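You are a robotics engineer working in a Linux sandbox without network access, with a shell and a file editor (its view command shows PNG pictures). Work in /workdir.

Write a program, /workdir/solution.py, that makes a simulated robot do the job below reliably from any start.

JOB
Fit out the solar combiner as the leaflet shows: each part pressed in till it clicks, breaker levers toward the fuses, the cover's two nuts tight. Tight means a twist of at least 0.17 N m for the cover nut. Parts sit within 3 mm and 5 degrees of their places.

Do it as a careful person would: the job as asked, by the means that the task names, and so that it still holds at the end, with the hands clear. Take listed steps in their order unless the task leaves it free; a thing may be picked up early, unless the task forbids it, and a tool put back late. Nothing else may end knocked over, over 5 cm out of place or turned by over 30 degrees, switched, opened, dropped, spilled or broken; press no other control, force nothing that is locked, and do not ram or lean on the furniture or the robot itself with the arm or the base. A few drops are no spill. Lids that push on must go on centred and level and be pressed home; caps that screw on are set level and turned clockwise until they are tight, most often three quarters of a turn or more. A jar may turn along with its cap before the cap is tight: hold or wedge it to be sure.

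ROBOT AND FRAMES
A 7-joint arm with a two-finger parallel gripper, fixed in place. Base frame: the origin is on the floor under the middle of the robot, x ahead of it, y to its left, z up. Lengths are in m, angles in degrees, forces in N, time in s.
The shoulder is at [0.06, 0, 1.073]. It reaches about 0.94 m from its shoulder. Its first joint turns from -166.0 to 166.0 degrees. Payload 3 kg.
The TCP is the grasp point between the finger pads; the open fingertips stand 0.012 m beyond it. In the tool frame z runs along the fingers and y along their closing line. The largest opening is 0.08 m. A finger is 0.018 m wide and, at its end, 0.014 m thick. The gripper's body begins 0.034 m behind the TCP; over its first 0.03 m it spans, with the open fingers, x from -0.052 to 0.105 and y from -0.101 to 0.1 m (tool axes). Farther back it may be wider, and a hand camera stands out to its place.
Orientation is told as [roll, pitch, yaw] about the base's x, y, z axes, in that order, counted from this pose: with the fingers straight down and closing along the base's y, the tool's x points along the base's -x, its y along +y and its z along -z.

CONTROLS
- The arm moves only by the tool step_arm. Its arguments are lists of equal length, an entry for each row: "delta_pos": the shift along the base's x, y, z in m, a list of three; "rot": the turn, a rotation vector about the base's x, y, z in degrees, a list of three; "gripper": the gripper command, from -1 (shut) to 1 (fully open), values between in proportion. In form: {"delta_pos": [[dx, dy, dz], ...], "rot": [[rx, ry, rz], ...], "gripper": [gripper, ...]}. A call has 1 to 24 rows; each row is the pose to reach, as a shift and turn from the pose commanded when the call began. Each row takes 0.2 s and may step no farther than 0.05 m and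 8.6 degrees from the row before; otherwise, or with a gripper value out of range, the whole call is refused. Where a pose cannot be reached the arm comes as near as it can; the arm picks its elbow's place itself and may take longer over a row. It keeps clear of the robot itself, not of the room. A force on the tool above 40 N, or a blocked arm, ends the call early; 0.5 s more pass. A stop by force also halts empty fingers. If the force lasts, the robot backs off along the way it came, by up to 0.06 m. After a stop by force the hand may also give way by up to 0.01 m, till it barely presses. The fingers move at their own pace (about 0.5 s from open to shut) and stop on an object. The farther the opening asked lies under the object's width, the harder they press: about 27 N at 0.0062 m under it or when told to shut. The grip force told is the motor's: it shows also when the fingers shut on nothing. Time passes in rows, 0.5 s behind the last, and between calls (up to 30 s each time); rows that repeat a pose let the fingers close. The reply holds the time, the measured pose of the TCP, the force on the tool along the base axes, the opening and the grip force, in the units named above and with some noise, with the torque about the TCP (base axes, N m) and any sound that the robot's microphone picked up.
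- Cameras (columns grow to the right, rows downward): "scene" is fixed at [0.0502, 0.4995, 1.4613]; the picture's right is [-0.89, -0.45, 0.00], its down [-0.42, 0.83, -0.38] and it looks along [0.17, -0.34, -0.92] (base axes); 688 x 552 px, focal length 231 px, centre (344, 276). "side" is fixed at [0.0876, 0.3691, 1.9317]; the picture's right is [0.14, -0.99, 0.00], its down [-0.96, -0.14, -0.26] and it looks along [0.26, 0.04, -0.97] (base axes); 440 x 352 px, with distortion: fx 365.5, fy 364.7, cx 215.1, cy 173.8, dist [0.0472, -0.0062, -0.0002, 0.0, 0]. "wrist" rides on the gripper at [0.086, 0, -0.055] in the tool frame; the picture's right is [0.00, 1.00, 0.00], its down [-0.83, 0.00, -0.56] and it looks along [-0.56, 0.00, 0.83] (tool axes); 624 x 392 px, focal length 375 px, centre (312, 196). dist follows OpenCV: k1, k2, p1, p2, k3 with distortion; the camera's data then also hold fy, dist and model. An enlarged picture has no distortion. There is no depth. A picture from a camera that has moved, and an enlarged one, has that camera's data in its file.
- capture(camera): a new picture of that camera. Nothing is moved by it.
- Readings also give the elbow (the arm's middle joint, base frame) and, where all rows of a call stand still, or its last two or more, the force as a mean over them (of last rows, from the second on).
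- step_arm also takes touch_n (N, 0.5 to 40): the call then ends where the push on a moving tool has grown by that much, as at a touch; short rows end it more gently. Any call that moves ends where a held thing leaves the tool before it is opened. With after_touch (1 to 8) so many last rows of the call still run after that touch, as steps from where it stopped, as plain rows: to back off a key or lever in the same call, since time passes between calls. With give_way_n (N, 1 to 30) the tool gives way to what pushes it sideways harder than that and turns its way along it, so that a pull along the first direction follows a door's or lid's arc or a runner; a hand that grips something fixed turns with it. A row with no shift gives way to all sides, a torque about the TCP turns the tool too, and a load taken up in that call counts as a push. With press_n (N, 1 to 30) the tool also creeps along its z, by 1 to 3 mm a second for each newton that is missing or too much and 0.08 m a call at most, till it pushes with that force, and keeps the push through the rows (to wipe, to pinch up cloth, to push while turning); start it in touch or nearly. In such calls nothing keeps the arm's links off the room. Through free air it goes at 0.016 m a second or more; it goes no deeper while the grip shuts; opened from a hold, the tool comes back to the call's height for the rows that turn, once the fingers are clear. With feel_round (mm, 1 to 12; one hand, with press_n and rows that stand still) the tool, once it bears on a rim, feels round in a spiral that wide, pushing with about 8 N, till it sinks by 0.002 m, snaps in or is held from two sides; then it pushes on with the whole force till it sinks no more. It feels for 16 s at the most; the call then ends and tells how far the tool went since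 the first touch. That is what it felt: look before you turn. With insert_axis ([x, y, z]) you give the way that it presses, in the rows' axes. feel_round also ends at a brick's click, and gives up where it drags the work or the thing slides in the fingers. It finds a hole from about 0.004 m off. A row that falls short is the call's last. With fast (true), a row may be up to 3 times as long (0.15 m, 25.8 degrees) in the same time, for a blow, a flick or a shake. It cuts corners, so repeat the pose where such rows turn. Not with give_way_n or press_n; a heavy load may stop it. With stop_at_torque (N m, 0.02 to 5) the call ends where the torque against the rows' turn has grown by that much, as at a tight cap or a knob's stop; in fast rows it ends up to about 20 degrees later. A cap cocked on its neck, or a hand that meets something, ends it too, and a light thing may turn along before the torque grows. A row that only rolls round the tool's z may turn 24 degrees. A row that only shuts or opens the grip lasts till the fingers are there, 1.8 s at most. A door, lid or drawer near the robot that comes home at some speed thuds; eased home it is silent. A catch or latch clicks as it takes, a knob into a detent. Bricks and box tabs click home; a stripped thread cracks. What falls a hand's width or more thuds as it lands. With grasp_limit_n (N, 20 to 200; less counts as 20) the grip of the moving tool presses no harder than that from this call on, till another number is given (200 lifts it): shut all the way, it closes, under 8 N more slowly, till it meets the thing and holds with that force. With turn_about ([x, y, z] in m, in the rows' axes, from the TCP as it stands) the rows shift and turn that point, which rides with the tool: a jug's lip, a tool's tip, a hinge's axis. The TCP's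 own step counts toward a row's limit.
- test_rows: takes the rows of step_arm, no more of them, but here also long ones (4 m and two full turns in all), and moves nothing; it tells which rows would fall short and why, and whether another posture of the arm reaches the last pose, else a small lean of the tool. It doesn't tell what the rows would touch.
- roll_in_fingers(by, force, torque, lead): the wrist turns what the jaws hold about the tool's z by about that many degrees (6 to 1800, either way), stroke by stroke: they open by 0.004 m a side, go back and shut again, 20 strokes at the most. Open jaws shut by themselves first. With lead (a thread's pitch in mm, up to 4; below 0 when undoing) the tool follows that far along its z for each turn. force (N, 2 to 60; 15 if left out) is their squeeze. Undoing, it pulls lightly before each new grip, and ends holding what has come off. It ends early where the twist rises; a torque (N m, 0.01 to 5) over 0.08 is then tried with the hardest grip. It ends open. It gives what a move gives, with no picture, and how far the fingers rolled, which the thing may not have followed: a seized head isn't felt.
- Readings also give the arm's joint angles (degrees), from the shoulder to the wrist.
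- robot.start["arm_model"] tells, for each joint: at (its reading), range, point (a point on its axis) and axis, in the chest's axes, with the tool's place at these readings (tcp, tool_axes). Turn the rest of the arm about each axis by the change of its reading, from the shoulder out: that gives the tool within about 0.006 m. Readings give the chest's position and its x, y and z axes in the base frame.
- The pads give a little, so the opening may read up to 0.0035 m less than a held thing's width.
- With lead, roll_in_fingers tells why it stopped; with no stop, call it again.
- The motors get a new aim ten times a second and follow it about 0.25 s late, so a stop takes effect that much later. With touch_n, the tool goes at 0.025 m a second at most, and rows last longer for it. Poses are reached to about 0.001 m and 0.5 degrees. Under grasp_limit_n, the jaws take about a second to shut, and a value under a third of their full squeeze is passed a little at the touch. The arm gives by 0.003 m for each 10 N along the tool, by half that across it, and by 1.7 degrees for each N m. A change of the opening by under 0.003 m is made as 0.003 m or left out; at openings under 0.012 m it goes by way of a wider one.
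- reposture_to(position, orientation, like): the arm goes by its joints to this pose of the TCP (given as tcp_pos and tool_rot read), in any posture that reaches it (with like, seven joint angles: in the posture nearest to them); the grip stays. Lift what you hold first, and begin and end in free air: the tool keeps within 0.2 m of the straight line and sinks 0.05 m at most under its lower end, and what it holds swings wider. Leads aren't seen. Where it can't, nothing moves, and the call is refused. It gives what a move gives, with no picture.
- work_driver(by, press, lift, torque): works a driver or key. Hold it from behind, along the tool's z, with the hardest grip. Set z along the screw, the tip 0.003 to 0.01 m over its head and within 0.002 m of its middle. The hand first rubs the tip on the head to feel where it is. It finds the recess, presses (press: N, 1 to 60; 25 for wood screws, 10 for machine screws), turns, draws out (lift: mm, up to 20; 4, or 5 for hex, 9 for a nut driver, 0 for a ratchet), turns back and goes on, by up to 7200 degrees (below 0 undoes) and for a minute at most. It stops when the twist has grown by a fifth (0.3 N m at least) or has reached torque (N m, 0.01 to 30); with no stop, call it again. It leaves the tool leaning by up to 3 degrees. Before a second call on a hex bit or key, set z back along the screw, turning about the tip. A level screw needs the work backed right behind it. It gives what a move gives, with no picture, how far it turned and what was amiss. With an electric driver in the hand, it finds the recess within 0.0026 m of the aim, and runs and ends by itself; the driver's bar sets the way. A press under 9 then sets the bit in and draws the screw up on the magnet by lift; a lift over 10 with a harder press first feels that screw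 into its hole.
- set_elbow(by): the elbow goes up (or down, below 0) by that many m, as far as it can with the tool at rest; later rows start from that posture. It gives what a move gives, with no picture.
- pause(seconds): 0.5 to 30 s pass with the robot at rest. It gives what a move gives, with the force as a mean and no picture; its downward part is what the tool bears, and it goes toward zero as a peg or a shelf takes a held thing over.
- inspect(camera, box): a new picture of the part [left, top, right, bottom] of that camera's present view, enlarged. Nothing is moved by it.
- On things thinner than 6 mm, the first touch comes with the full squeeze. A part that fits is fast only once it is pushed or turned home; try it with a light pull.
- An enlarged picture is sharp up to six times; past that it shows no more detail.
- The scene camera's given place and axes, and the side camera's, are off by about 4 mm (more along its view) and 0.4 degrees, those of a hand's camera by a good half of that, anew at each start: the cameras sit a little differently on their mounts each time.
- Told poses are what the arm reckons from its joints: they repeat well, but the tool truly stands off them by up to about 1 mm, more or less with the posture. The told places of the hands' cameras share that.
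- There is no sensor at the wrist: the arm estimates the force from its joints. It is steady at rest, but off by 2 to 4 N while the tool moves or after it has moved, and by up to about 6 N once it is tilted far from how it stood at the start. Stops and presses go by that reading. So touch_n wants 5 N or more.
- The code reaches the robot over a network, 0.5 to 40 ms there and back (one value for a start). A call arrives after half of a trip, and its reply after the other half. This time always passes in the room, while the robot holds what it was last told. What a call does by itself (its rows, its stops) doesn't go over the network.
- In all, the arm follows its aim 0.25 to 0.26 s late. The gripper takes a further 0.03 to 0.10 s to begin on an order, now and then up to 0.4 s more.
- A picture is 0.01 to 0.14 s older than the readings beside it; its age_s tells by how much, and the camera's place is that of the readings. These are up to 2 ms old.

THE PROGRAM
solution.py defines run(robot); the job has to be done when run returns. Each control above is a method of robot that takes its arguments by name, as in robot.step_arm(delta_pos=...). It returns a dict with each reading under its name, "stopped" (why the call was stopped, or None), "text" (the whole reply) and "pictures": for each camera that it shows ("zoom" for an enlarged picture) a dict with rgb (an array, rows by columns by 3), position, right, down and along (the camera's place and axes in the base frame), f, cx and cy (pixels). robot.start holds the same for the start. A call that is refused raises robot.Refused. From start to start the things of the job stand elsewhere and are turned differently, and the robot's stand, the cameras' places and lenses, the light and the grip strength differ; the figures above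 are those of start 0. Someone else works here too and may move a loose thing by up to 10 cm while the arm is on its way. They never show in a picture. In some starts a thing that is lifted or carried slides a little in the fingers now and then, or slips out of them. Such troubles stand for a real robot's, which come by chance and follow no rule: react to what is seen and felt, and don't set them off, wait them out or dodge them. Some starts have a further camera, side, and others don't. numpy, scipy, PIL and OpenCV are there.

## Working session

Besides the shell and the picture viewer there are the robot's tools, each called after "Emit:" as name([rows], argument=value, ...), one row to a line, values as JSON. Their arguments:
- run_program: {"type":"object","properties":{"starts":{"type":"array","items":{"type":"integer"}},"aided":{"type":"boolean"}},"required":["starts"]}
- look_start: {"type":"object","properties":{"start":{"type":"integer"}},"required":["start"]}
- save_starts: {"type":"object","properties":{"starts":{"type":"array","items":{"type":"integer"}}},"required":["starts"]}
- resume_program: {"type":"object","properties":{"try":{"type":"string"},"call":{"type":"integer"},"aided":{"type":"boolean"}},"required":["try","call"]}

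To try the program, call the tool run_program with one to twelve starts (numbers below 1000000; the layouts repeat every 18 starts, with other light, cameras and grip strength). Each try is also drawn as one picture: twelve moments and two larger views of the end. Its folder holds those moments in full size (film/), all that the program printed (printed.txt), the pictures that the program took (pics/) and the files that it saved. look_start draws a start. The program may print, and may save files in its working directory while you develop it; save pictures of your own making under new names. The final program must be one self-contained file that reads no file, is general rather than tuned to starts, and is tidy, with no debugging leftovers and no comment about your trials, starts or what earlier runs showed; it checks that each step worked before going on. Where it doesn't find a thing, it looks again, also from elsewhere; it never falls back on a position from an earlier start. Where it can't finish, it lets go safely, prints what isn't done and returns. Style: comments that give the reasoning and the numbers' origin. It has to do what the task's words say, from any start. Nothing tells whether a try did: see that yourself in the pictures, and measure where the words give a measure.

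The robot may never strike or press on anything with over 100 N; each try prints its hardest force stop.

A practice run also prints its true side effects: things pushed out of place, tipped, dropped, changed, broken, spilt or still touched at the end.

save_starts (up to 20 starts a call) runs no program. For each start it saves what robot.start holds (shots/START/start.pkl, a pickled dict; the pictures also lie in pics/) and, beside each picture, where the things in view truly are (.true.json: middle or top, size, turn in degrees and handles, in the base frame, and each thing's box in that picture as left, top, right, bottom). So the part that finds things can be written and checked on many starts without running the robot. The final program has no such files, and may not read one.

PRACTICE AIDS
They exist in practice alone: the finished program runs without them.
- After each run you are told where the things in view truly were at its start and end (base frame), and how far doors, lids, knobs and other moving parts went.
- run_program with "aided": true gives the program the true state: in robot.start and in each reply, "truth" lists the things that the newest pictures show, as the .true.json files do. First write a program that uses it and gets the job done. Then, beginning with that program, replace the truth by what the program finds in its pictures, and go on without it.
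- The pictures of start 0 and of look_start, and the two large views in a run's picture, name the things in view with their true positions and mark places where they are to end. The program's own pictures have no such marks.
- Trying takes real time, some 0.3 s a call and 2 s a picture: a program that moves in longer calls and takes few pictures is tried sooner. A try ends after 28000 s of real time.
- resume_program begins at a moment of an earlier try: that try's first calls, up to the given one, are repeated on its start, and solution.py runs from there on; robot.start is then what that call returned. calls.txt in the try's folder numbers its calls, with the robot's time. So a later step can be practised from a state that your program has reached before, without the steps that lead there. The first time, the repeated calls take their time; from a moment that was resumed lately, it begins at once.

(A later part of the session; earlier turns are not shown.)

```bash
cd /workdir && cat src/f_fit.py src/g_arm.py src/h_bench.py
```

```text
# ---------------------------------------------------------------- fitting shapes to pictures

class Edges:
    """The steps in colour that a picture shows across a shape's edges, within `reach` of where they are expected."""

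    def __init__(self, picture, shape, at, reach, blockers=()):
        index = shape.edges(at, picture.eye)
        points = apply(at, shape.point[index])
        pixels, scale = picture.project(points), picture.scale(points)
        along = picture.project(points + shape.tangent[index] @ at[:3, :3].T * MM) - pixels
        length = np.linalg.norm(along, axis=1)
        keep = picture.unblocked(points, blockers) & (length > 0.25 * scale * MM)
        self.picture, self.own, self.pixels, self.scale = picture, shape.point[index[keep]], pixels[keep], scale[keep]
        along = along[keep] / length[keep, None]
        self.normal = np.c_[-along[:, 1], along[:, 0]]
        if not len(self):
            self.offsets = self.strength = np.zeros((0, 1))
            return
        half = int(np.ceil(reach * np.median(self.scale) * 2)) + 5
        steps = np.arange(-half, half + 1) * 0.5
        line = self.pixels[:, None] + steps[:, None] * self.normal[:, None]
        profile = np.mean([picture.sample(line + k * along[:, None], picture.rgb) for k in (-1.5, 0, 1.5)], axis=0)
        profile = np.sqrt(profile + 8)  # evens out the contrast between light and shade
        slope = np.linalg.norm(profile[:, 4:] - profile[:, :-4], axis=2)
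        left, mid, right = slope[:, :-2], slope[:, 1:-1], slope[:, 2:]
        peak = (mid >= left) & (mid > right)
        self.offsets = steps[3:-3] + 0.25 * np.clip((left - right) / np.minimum(left + right - 2 * mid, -1e-6), -2, 2)
        # Grain gives slopes up to about 0.25; the ripples that sharpening leaves beside a step are discounted.
        rival = cv2.dilate(mid, np.ones((1, 15), np.uint8))
        self.strength = peak * mid ** 2 / (mid ** 2 + 0.5 ** 2) * np.clip(2.5 * mid / (rival + 1e-6) - 0.5, 0, 1)

    def __len__(self):
        return len(self.own)

    def misses(self, at, spread):
        """For each sample: how far (m) the likeliest step lies from the edge, and how much it is trusted."""
        here = ((self.picture.project(apply(at, self.own)) - self.pixels) * self.normal).sum(1)
        miss = (self.offsets - here[:, None]) / self.scale[:, None]
        spread = np.maximum(spread, 0.6 / self.scale)[:, None]
        trust = self.strength * np.exp(-0.5 * (miss / spread) ** 2)
        rows, best = np.arange(len(self)), trust.argmax(1)
        return miss[rows, best], trust[rows, best]

    def gradient(self, at):
        """The samples, and the direction in space that moves each across its edge in the picture."""
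        points, axes = apply(at, self.own), self.picture.pose[:3, :3]
        local = (points - self.picture.eye) @ axes
        return points, np.c_[self.normal, -(self.normal * local[:, :2]).sum(1) / local[:, 2]] @ axes.T


ON_BENCH = (20, 20, 0.7, 1.0, 1.0, 20)  # freedom (mm and degrees) of a thing that rests on the bench
EDGE_NOISE = 0.4 * MM
INDEPENDENT = 40  # the errors of neighbouring samples go together, so a fit's samples count as this many at most


def fit(shape, at, pictures, freedom=ON_BENCH, reach=3.0, axes=np.eye(3), blockers=()):
    """Moves a shape onto its edges in the pictures, from up to `reach` mm off.

    freedom: how far it may plausibly be shifted along (mm) and turned about (degrees) each of `axes`.
    Returns the pose and the share of its visible edges that the pictures bear out.
    """
    frame = pose(apply(at, shape.middle), axes)
    start, moved = inverse(frame) @ at, np.zeros(6)
    stiffness = np.diag(1 / np.r_[np.array(freedom[:3]) * MM, np.radians(freedom[3:])] ** 2)
    spread = reach * MM * 0.7
    while True:
        found = [e for e in (Edges(p, shape, at, 2 * spread, blockers) for p in pictures) if len(e)]
        count = sum(map(len, found))
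        if count < 12:
            return at, 0.0
        for _ in range(4):
            normal, right = stiffness.copy(), -stiffness @ moved
            for edges in found:
                miss, trust = edges.misses(at, spread)
                points, across = edges.gradient(at)
                rows = np.c_[across @ axes, np.cross(points - apply(at, shape.middle), across) @ axes]
                weighted = rows.T * trust * min(1, INDEPENDENT / count) / max(EDGE_NOISE, spread / 2) ** 2
                normal, right = normal + weighted @ rows, right + weighted @ miss
            moved = moved + np.linalg.solve(normal, right)
            at = frame @ twist(moved) @ start
        if spread < 0.5 * MM:
            return at, float(np.concatenate([e.misses(at, 0.5 * MM)[1] for e in found]).mean())
        spread *= 0.55


def calibrate(box, pictures):
    """Finds the box's pose and the hand camera's mounting error from views of the box from several places.

    Each view may be a little off by itself too, as the arm's reckoning is.
    Returns the box's pose and the mount's correction.
    """
    views = []
    for picture in pictures:
        match, at = spot_box(picture)
        if match > BOX_MATCH and apart(at, box)[0] < 0.03:
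            at, quality = fit(BOX, at, [picture], (10, 10, 4, 0.4, 0.4, 5))
            edges = Edges(picture, BOX, at, MM)
            miss, trust = edges.misses(at, 0.4 * MM)
            if quality > 0.6:
                views.append((edges, edges.pixels + (miss * edges.scale)[:, None] * edges.normal,
                              np.sqrt(trust) / EDGE_NOISE / edges.scale))
    if len(views) < 2:
        raise Trouble('the box does not show clearly in the hand camera')
    # Box: free on the bench. Mount and views: as far off as the robot's description allows.
    sigma = np.r_[0.05, 0.05, 0.5 * MM, 1e-4, 1e-4, 0.2, [2.5 * MM] * 3, [0.004] * 3,
                  ([0.3 * MM] * 3 + [0.0007] * 3) * len(views)]

    def residuals(v):
        out = [v / sigma]
        for k, (edges, target, weight) in enumerate(views):
            edges.picture.remount(twist(v[6:12]) @ twist(v[12 + 6 * k:]))
            pixels = edges.picture.project(apply(box @ twist(v[:6]), edges.own))
            out.append(((pixels - target) * edges.normal).sum(1) * weight)
        return np.concatenate(out)

    v = np.zeros(len(sigma))
    for _ in range(4):
        now = residuals(v)
        jacobian = np.array([(residuals(v + d) - now) / 1e-6 for d in 1e-6 * np.eye(len(v))]).T
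        v -= np.linalg.lstsq(jacobian, now, rcond=None)[0]
    for picture in pictures:
        picture.remount(twist(v[6:12]))
    return box @ twist(v[:6]), twist(v[6:12])


# ---------------------------------------------------------------- the arm

OPEN = 0.080
CAMERA = pose((0.086, 0, -0.055), np.array([[0, 1, 0], [-0.8267, 0, -0.5627], [-0.5627, 0, 0.8267]]).T)
WRIST_SIZE = np.array([624.0, 392.0])
WRIST_FOCUS = 375.0


PAD_MIDDLE = 3 * MM  # beyond the TCP


@functools.lru_cache(None)
def _fingers(opening_mm):
    solids = []
    for side in both(1):
        def span(a, b):
            return sorted((side * (opening_mm / 2 + a), side * (opening_mm / 2 + b)))
        solids += [block(both(9), span(0, 14.5), (-6, 12)),  # pad, slanting shank and root
                   joined(block(both(9.5), span(7, 15), (-6, -5)), block(both(10.5), span(16, 26), (-24, -23))),
                   block(both(10.5), span(10, 26), (-35, -23))]
    return Shape(solids, solid_edges=False)


def fingers(opening):
    return _fingers(round(opening / MM))


# The rest of the hand in the tool frame: palm, housing, a block on one side, the camera and its bracket, the wrist.
BODY = Shape([block(both(19), both(101), (-64, -34)), block(both(32), both(104), (-104, -60)),
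              block((-52, -19), both(16), (-81, -45)), block((72, 105), both(14), (-85, -48)),
              block((19, 72), both(14), (-85, -55)), block(both(35), (-80, 103), (-140, -104)),
              round_bar(96, (-270, -104))], solid_edges=False)


class Arm:
    """Moves, grips and pictures, in terms of poses."""

    def __init__(self, robot):
        self.robot, self.chain = robot, Chain(robot.start)
        self.opening, self.mount, self.grey = OPEN, np.eye(4), None
        self.clicked, self.holding = False, False
        self.note(robot.start)

    def note(self, reply):
        axes = Rotation.from_euler('xyz', reply['tool_rot'], degrees=True).as_matrix()
        self.pose = pose(reply['tcp_pos'], axes) @ FINGERS_DOWN
        self.width, self.joints = reply['width'], np.array(reply['joint angles'])
        self.clicked |= bool(re.search('heard:.*(snap|click)', reply['text']))
        if self.holding and (self.width < 3 * MM or 'left the tool' in (reply['stopped'] or '')):
            self.holding = False
            raise Trouble('the part slipped out of the fingers')
        return reply

    def follow(self, poses, **options):
        """Runs rows through these poses. Returns whether a stop that the options ask for ended them.

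        Rows count from the pose last commanded. Taking the measured pose for it
        also takes out the arm's standing error.
        """
        for first in range(0, len(poses), 20):  # 20 rows turn by less than half a turn
            rows = poses[first:first + 20]
            try:
                reply = self.note(self.robot.step_arm(
                    delta_pos=[(p[:3, 3] - self.pose[:3, 3]).tolist() for p in rows],
                    rot=[turn_between(self.pose, p).tolist() for p in rows],
                    gripper=[2 * self.opening / OPEN - 1] * len(rows), **options))
            except self.robot.Refused as refusal:
                raise Trouble(f'a move was refused: {refusal}') from None
            if reply['stopped'] and not options:
                raise Trouble(reply['stopped'])
            if reply['stopped']:
                return True
            distance, angle = apart(self.pose, rows[-1])
            if not options and (distance > 8 * MM or angle > 2):
                raise Trouble(f'the hand stopped {distance / MM:.0f} mm and {angle:.0f} degrees short')
        return False

    @staticmethod
    def line(start, goal, step=0.04, turn_step=7.0):
        distance, angle = apart(start, goal)
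        count = max(1, int(np.ceil(max(distance / step, angle / turn_step))))
        v = np.radians(turn_between(start, goal))
        return [pose(start[:3, 3] + (goal[:3, 3] - start[:3, 3]) * k / count,
                     Rotation.from_rotvec(v * k / count).as_matrix() @ start[:3, :3]) for k in range(1, count + 1)]

    def move(self, goal, step=0.04, turn_step=7.0, **options):
        """A straight move, `step` m in each 0.2 s."""
        return self.follow(self.line(self.pose, goal, step, turn_step), **options)

    def settle(self, goal):
        """Moves to a pose and takes out what is left of the error; the joints alone reach it to about 1 mm."""
        for _ in range(4):
            self.move(goal, 0.01)
            distance, angle = apart(self.pose, goal)
            if distance < 0.35 * MM and angle < 0.3:
                break

    def set_opening(self, width):
        self.opening, self.holding = float(np.clip(width, 0, OPEN)), False
        self.follow([self.pose])

    def picture(self, points=None, margin=0.01):
        """A hand-camera picture; with points, enlarged to just take them in."""
        zoom = None
        if points is not None:
            local = apply(inverse(self.pose @ CAMERA @ self.mount), points)
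            pixels = local[:, :2] / np.maximum(local[:, 2:], 0.02) * WRIST_FOCUS + WRIST_SIZE / 2
            edge = margin * WRIST_FOCUS / max(local[:, 2].mean(), 0.02)
            low, high = np.clip(pixels.min(0) - edge, 0, WRIST_SIZE), np.clip(pixels.max(0) + edge, 0, WRIST_SIZE)
            share = max(((high - low) / WRIST_SIZE).max(), 1 / 5)
            if share < 0.85:
                low = np.clip((low + high - share * WRIST_SIZE) / 2, 0, (1 - share) * WRIST_SIZE)
                zoom = np.r_[low, np.minimum(low + share * WRIST_SIZE, WRIST_SIZE)].tolist()
        reply = self.robot.inspect(camera='wrist', box=zoom) if zoom else self.robot.capture(camera='wrist')
        return Picture(next(iter(reply['pictures'].values())), self.mount, self.grey, [(fingers(self.width), self.pose)])

    @staticmethod
    def viewpoint(target, yaw, distance, lean):
        """The tool pose from which the camera has `target` in the middle of its picture."""
        camera = tool_pose((0, 0, 0), yaw, lean) @ CAMERA
        return tool_pose(np.asarray(target) - camera[:3, 3] - distance * camera[:3, 2], yaw, lean)


# ---------------------------------------------------------------- what is where

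# The bench in the box's frame (mm), a little generously; a wall stands past its right end and its rear.
BENCH_X, BENCH_Y = both(610), (-280, 450)
WALLS = Shape([block((620, 700), both(900), (0, 900)), block(both(900), (450, 530), (0, 900))], solid_edges=False)
LIKELY, SURE = 0.35, 0.62  # true things mostly score 0.5 to 0.8, shadows and wrong kinds less


class Thing:
    """A loose thing. `score` tells how well the pictures bore it out."""

    def __init__(self, kind, at, score):
        self.kind, self.at, self.score = kind, at, score
        self.top_known = 'plug' not in kind.name  # a plug's outline is the same either way up


class Bench:
    """The box, the leaflet, the loose things and the parts already fitted."""

    def __init__(self, box):
        self.box, self.leaflet = box, None
        self.things, self.fitted = [], []
        self.wanted = list(KINDS.values())

    def fixtures(self):
        return [(BOX, self.box)] + ([(LEAFLET, self.leaflet)] if self.leaflet is not None else [])

    def obstacles(self, besides=None):
        others = [(t.kind.bulk, t.at) for t in self.things + self.fitted if t is not besides]
        return self.fixtures() + [(WALLS, self.box)] + others

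    def blockers(self, besides=None):
        """What may hide something. The board is too low for that, and the fuses lie on it."""
        return self.fixtures() + [(t.kind.shape, t.at) for t in self.things + self.fitted
                                  if t is not besides and t.kind.name != 'fuse board']

    def near(self, at, shapes, within=0.2):
        return [(shape, where) for shape, where in shapes
                if np.linalg.norm(apply(where, shape.middle) - at[:3, 3]) < shape.radius + within]

    def floor_at(self, point, kind):
        """The height of what a thing would lie on there, or None off the bench and in the box."""
        x, y, _ = apply(inverse(self.box), point) / MM
        if not (BENCH_X[0] < x < BENCH_X[1] and BENCH_Y[0] < y < BENCH_Y[1]) or (abs(x) < 126 and abs(y) < 103):
            return None
        for thing in self.things:
            local = apply(inverse(thing.at), point)
            if thing.kind.name == 'fuse board' and kind.shape.radius < 0.05 and (np.abs(local[:2]) < thing.kind.shape.high[:2]).all():
                return TABLE_Z + BOARD_TOP * MM
        return TABLE_Z

    def measure(self, kind, at, pictures, besides=None, reach=3.0):
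        """Fits a thing in the pictures that show most of it. Returns its pose and score, or None if none does."""
        blockers = self.near(at, self.blockers(besides))
        shares = [p.share_seen(kind.shape, at, blockers) for p in pictures]
        pictures = [p for p, share in zip(pictures, shares) if share > 0.55]
        if not pictures:
            return None
        floor = self.floor_at(apply(at, kind.shape.middle), kind) or TABLE_Z
        at, quality = fit(kind.shape, kind.levelled(at, floor), pictures, reach=reach, blockers=blockers)
        colour = max(float(p.colour_match(kind.shape, at, blockers=blockers)[0]) for p in pictures)
        # Print and glare take up some of every colour. A part of an outline is easier to match than the whole.
        return at, quality * min(1.0, colour / 0.65) * min(1.0, max(shares) + 0.15)

    def explain(self, sign, picture, pixel, pictures):
        """The thing that best explains a patch of colour, or None. Each kind's usual way of lying is tried first."""
        ways = [(k, kind, *rest) for kind in self.wanted if kind.sign == sign for k, rest in enumerate(kind.rests)]
        best = None
        for _, kind, rest, period in sorted(ways, key=lambda way: way[0]):
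            sign_z = apply(kind.resting(rest, (0, 0, 0), 0), kind.sign_at)[2]
            floor = self.floor_at(picture.point_at(pixel, TABLE_Z + sign_z), kind)
            if floor is None:
                continue
            spot = picture.point_at(pixel, floor + sign_z)
            step = min(12.0, np.degrees(5 * MM / kind.shape.radius))  # the ends are then 2.5 mm off at most
            poses = [kind.resting(rest, (0, 0, 0), yaw) for yaw in np.arange(0, period or 1, step)]
            poses = [pose(spot - apply(at, kind.sign_at)) @ at for at in poses]
            for at in picture.likeliest(kind.shape, poses, np.clip(sign[1], 12 * MM, 30 * MM), sign[0]):
                found = self.measure(kind, at, pictures, reach=2.0)
                if found and (best is None or found[1] > best.score):
                    best = Thing(kind, *found)
            if best and best.score > SURE:
                break
        return best

    def search(self, sign, picture, pictures):
        """Explains one picture's patches of a colour. Doubtful finds from other pictures are tried afresh."""
        known = [t for t in self.things if t.score > SURE and (t.kind.sign == sign or t.kind.name != 'fuse board')]
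        known = self.fixtures() + [(t.kind.shape, t.at) for t in known + self.fitted]
        tried, pixels = [], picture.patches(*sign, known)
        while len(tried) < 20:
            pixels = [p for p in pixels if all(np.abs(p - other).max() > 4 for other in tried)]
            if not pixels:
                break
            tried.append(pixels[0])
            thing = self.explain(sign, picture, pixels[0], pictures)
            if thing and thing.score > LIKELY:
                self.add(thing)
                known.append((thing.kind.shape, thing.at))
                pixels = picture.patches(*sign, known)  # the rest of the patch may be a neighbour of the same colour

    def update(self, pictures):
        """Checks the known things against whole pictures, then looks for what else they show."""
        doubtful = []
        for thing in list(self.things):
            found = self.measure(thing.kind, thing.at, pictures, thing)
            if found:
                thing.at, thing.score = found
                if thing.score < SURE:  # it may have been moved, or be something else
                    self.things.remove(thing)
                    doubtful.append(thing)
        for sign, picture in itertools.product(dict.fromkeys(kind.sign for kind in self.wanted), pictures):
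            self.search(sign, picture, pictures)
        for thing in doubtful:
            if thing.score > LIKELY:
                self.add(thing)

    def add(self, thing):
        """Takes a new find in, unless its place is taken. Dark finds are often shadows, so they give way to all."""
        def overlaps(shape, at):
            return gap(thing.kind.bulk, thing.at, shape, at) < -5 * MM

        there = [t for t in self.things if overlaps(t.kind.bulk, t.at)]
        rivals = [t for t in there if t.kind.sign == thing.kind.sign]
        if thing.kind.sign[0] == 'dark' and there != rivals or any(overlaps(*f) for f in self.fixtures()):
            return
        if all(t.score < thing.score for t in rivals):
            self.things = [t for t in self.things if t not in rivals] + [thing]
```

```bash
cd /workdir && cat src/i_plan.py
```

```text
# ---------------------------------------------------------------- planning

# Leans of the hand at a pick. Near the bench, the block beside the fingers allows 50 degrees one way and the
# camera 40 the other way. A lean at the pick and the opposite one at the set-down make the quarter turn
# that stands a lying part up; the part is then held higher up, where the hand may lean by 70 degrees.
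LEANS = (0, -10, 10, -20, 20, -30, 30, -40, 40, 50)
SET_DOWN_LEANS = (-46, 72)
HOVER = 0.075  # far enough off for the camera to have the part in the middle of its picture
ROOM = 4 * MM  # least clearance of the hand; the fingers' places are known better, and need 1 mm
TRAVEL_ROOM = 0.018  # rows are 0.04 m apart, so nothing fits unnoticed between two of them


class Grasp:
    """grip: the part's pose in the tool frame. before: the same before the closing jaws have turned it square.

    opening: that of the fingers on their way to it. way: the direction, in the tool frame, from which they come.
    """

    def __init__(self, grip, before, width, opening, way, cost):
        self.grip, self.before, self.width, self.opening, self.way, self.cost = grip, before, width, opening, way, cost

    def tool(self, at):
        return at @ inverse(self.grip)


def lean_of(tool):
    return float(np.degrees(np.arctan2(tool[2, 0], -tool[2, 2])))


def lowest(shape, at):
    return float((shape.corners @ at[2, :3]).min() + at[2, 3] - TABLE_Z)


def tool_across(point, line):
    """The pose with the pads' middle at a point, closing along a line, and as upright as that allows."""
    down = line * line[2] - UP
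    down /= np.linalg.norm(down)
    return pose(point, np.c_[np.cross(line, down), line, down])


class Planner:
    """Chooses grasps, resting places on the way, viewpoints and paths."""

    def __init__(self, chain, bench):
        self.chain, self.bench = chain, bench
        # The robot's own column, which the hand must not lean into.
        self.column = (Shape([round_bar(260, (0, 1250))], solid_edges=False), shift(*chain.shoulder[:2]))
        self.ground = [apply(bench.box, corner)[:2] for corner in BOX.corners]

    def obstacles(self, besides=None):
        return self.bench.obstacles(besides) + [self.column]

    @staticmethod
    def room(tool, opening, obstacles, enough=-1.0):
        """The hand's clearance from these obstacles. Gives up once it is less than `enough`."""
        least = 1.0
        for shape, spare in ((fingers(opening), ROOM - MM), (BODY, 0.0)):
            for other in obstacles:
                least = min(least, gap(shape, tool, *other) + spare)
                if least < enough:
                    return least
        return least

    def strain(self, tool, obstacles):
        """How near the arm is to the ends of its travel (0 to 1); None if it cannot hold this pose."""
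        joints = self.chain.solve(tool)
        if joints is None:
            return None
        _, points, _ = self.chain.forward(joints)
        forearm = np.linspace(points[5], points[3], 8)  # a link about 0.07 m in radius
        if forearm[:, 2].min() < TABLE_Z + 0.08 or any(shape.distance(apply(inverse(at), forearm)).min() < 0.075
                                                      for shape, at in obstacles if shape is not self.column[0]):
            return None
        spare = np.minimum(joints - self.chain.low, self.chain.high - joints)
        return float(ramp(min(*spare[4:], joints[3] - STRAIGHT_ELBOW), 30, 5))

    def rate(self, tools, width, margins, obstacles):
        """Cost and opening for passing through these poses with the fingers as open as fits; None if none does."""
        for margin in margins:
            opening, room = min(OPEN, width + 2 * margin * MM), 1.0
            for tool in tools:
                room = min(room, self.room(tool, opening, obstacles, ROOM))
                if room < ROOM:
                    break
            else:
                strains = [self.strain(tool, obstacles) for tool in (tools[0], tools[-1])]
                if None in strains:
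                    return None
                return max(strains) + ramp(room, 15 * MM, ROOM) + (1 - margin / margins[0]), opening
        return None

    def grasps(self, kind, lying, obstacles, goal, leans=SET_DOWN_LEANS, tight=False):
        """The ways to take a thing, best first.

        Only those count that leave the hand's lean within `leans` once the thing is turned like `goal`.
        tight: also those with little room, and with the hand turned from square, as far things may need.
        """
        beneath = [(t.kind.bulk, t.at) for t in self.bench.things if t.kind.name == 'fuse board'
                   and gap(kind.bulk, lying, t.kind.bulk, t.at) < 0]
        skews = (0, -14, 14, -28, 28) if tight and kind.name != 'cover nut' else (0,)
        found = []
        for rank, (line, width, point) in enumerate(kind.holds):
            point, tips = apply(lying, point), fingers(width + 8 * MM)
            for skew, side, lean in itertools.product(skews, both(1), LEANS) if abs(lying[2, :3] @ line) < 0.7 else ():
                at = pose(point) @ turn('z', skew) @ pose(-point) @ lying
                tool = tool_across(point, side * at[:3, :3] @ line) @ turn('y', lean) @ shift(z=-PAD_MIDDLE)
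                then = goal @ inverse(at) @ tool
                if abs(then[2, 1]) > 0.3 or not leans[0] < lean_of(then) < leans[1]:
                    continue
                # A flat thing is held above its middle, but the fingertips must reach 4 mm past that.
                while lowest(tips, tool) < point[2] - TABLE_Z - 4 * MM:
                    lack = 1.3 * MM - min(lowest(tips, tool), lowest(BODY, tool) - MM,
                                          *(gap(tips, tool, *other) for other in beneath + [(kind.bulk, at)]))
                    if lack < 0:
                        break
                    tool = raised(tool, max(lack, 0.1 * MM))
                else:
                    continue
                if gap(BODY, tool, kind.bulk, lying) < ROOM:
                    continue
                slant = np.radians(abs(skew))
                across = width / np.cos(slant) + 0.018 * np.tan(slant)  # what the 18 mm wide pads have to span
                for back in (1, 0, 9) if tight and lean else (1,):  # from above, along the fingers, or between the two
                    way = tool[2, :3] - back * UP
                    way /= np.linalg.norm(way)
                    rated = across < OPEN - 5 * MM and self.rate([tool @ pose(by * way) for by in (0, 0.02, 0.045, HOVER)],
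                                                                 across, (11, 7, 4, 2.5) if tight else (11, 7, 4), obstacles)
                    if rated:
                        cost = rated[0] + abs(lean) / 25 + abs(skew) / 7 + (0 if kind.name == 'cover nut' else rank / 4)
                        found.append(Grasp(inverse(tool) @ at, inverse(tool) @ lying, width, rated[1], way, cost))
                        break
        return sorted(found, key=lambda grasp: grasp.cost)

    def putting(self, grasp, goal, obstacles):
        """Cost and opening for letting go of the part at `goal`; None if the hand cannot."""
        tool = grasp.tool(goal)
        if lowest(BODY, tool) < 2 * MM or lowest(fingers(grasp.width), tool) < 0.5 * MM:
            return None
        if self.room(tool, grasp.width, obstacles, ROOM) < ROOM:
            return None
        rated = self.rate([raised(tool, by) for by in (0, 0.03, 0.07)], grasp.width, (5, 3, 1.6), obstacles)
        return rated and (rated[0] + abs(lean_of(tool)) / 25, rated[1])

    def best_move(self, grasps, goals, obstacles):
        """The cheapest grasp and goal that go together, as (cost, grasp, goal), or None."""
        best = None
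        for grasp, goal in itertools.product(grasps, goals):
            if best and grasp.cost >= best[0]:
                break
            rated = self.putting(grasp, goal, obstacles)
            if rated and (best is None or grasp.cost + rated[0] < best[0]):
                best = (grasp.cost + rated[0], grasp, goal)
        return best

    def free_spots(self, kind, near, obstacles, count=6):
        """Places to put a thing down: roomy, in easy reach, and between things that are known to be on the bench."""
        self.ground += [apply(t.at, t.kind.shape.middle)[:2] for t in self.bench.things if t.score > SURE]
        edges = ConvexHull(self.ground).equations
        grid = np.array(list(itertools.product(range(*BENCH_X, 15), range(*BENCH_Y, 15), [5]))) * MM
        spots = apply(self.bench.box, grid)
        spots = spots[(spots[:, :2] @ edges[:, :2].T + edges[:, 2]).max(1) < -0.02]
        room = np.min([shape.distance(apply(inverse(at), spots)) for shape, at in obstacles], axis=0)
        room -= np.hypot(*np.sort(kind.bulk.high - kind.bulk.low)[1:]) / 2
        reach = np.linalg.norm(spots[:, :2] - self.chain.shoulder[:2], axis=1)
        cost = (4 * ramp(room, 0.09, 0) + 4 * np.linalg.norm(spots - near, axis=1)
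                + 3 * ramp(reach, 0.62, 0.80) + 3 * ramp(reach, 0.45, 0.30))
        chosen = []
        for k in np.argsort(cost):
            if room[k] > 5 * MM and all(np.linalg.norm(spots[k] - other) > 0.07 for other in chosen):
                chosen.append(np.r_[spots[k, :2], TABLE_Z])
                if len(chosen) == count:
                    break
        return chosen

    def next_move(self, thing, step, avoiding=None):
        """How to take a thing and where to put it: in its seat if one move can do that, else on the bench,
        standing up or lying, so that the next move or the one after it can.

        avoiding: more obstacles for the later moves. The thing then goes to another place on the bench first.
        Returns the grasp, the goal and whether that is the seat; or None.
        """
        kind, now = thing.kind, self.obstacles(thing)
        later = now + list(avoiding or ())
        seats = [raised(self.bench.box @ seat, step.short) for seat in step.seats]
        start = kind.squared(thing.at)
        spots = self.free_spots(kind, apply(start, kind.shape.middle), later)

        def onward(at, stops, tight=False):
            """stops: the way it is to rest at each stop."""
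            obstacles = now if at is start else later
            if not stops:
                return self.best_move(self.grasps(kind, at, obstacles, seats[0], both(step.lean), tight), seats, now)
            grasps, options = self.grasps(kind, at, obstacles, stops[0], tight=tight)[:10], []
            for spot in spots[:6 if at is start else 2] if grasps else ():
                moves = (self.best_move(grasps, [kind.resting(stops[0], spot, yaw)], now) for yaw in range(0, 360, 20))
                for cost, grasp, goal in sorted(filter(None, moves), key=lambda move: move[0]):
                    remainder = onward(goal, stops[1:])
                    if remainder:
                        options.append((cost + remainder[0], grasp, goal))
                    if len(options) == (5 if at is start else 1):
                        break
                if options:
                    return min(options, key=lambda move: move[0])
            return None

        same = pose(axes=kind.levelled(start, 0)[:3, :3])
        routes = [(), (same,)][avoiding is not None:]
        if kind.name == 'comb bar':  # it cannot stand on its pins
            routes += [(ON_BACK,)]
        elif same[2, 2] < -0.9:
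            routes = [(rest, UPRIGHT) for rest in (ON_LEFT, ON_RIGHT)]
        elif same[2, 2] < 0.9:
            routes = [(UPRIGHT,), (same, UPRIGHT)]
        for tight, stops in itertools.product((False, True), routes):
            move = onward(start, stops, tight)
            if move:
                return move[1], move[2], not stops
        return None

    def viewpoint(self, target, distance, prefer):
        """A pose within reach from which the camera sees `target` from well above. prefer: rates the camera's place."""
        bearing, obstacles, options = heading(target - self.chain.shoulder), self.obstacles(), []
        for lean, swing in itertools.product((24, 12, 0, -12, -24), range(-90, 181, 30)):
            tool = Arm.viewpoint(target, bearing + swing, distance, lean)
            cost = abs(lean - 18) / 30 + abs(swing) / 150 - prefer((tool @ CAMERA)[:3, 3])
            options.append((cost, tool))
        for _, tool in sorted(options, key=lambda option: option[0]):
            if self.room(tool, OPEN, obstacles) > 0.02 and self.strain(tool, obstacles) is not None:
                return tool
        raise Trouble('there is no viewpoint within reach')

    def path(self, start, goal, opening, load=None):
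        """A swing round the shoulder that rises over what is in the way. load: (shape, grip).

        A load is carried no higher than need be. The empty hand keeps above the tallest loose thing,
        since it is also used to look for things whose places are not known.
        """
        obstacles = self.obstacles()
        floor = 0.01 if load or np.linalg.norm((start - goal)[:2, 3]) < 0.06 else 0.09

        def free_height(tool):
            while tool[2, 3] < TABLE_Z + 0.42:
                shapes = [(BODY, tool), (fingers(opening), tool)] + ([(load[0], tool @ load[1])] if load else [])
                room = min(min(lowest(*own) - floor, *(gap(*own, *other) for other in obstacles)) for own in shapes)
                if room > TRAVEL_ROOM:
                    break
                tool = raised(tool, max(TRAVEL_ROOM - room, 6 * MM))
            return tool[2, 3]

        direct = self.chain.arc(start, goal)
        middle = direct[len(direct) // 2]
        out = shift(*self.chain.shoulder[:2], middle[2, 3]) @ turn('z', self.chain.bearing(middle))
        # Where the arm cannot follow the direct way, it goes by way of an upright hand in easy reach.
        vias = [tool_pose((out @ shift(reach))[:3, 3], tool_yaw(middle)) for reach in (0.65, 0.55)]
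        for swing in [direct] + [self.chain.arc(start, via) + self.chain.arc(via, goal) for via in vias]:
            swing = [start] + swing
            heights = np.pad([free_height(p) for p in swing], 1, mode='edge')
            heights = np.max([heights[:-2], heights[1:-1], heights[2:]], axis=0)
            heights = np.minimum(np.maximum.accumulate(heights), np.maximum.accumulate(heights[::-1])[::-1])
            corners = [start] + [at_height(p, z) for p, z in zip(swing, heights)] + [goal]
            if all(self.chain.solve(p, spare=2.0) is not None for p in corners[2:-2:2]):
                break
        return [p for a, b in zip(corners, corners[1:]) if not np.allclose(a, b, atol=1e-4)
                for p in Arm.line(a, b, 0.045, 8)] + [goal]
```

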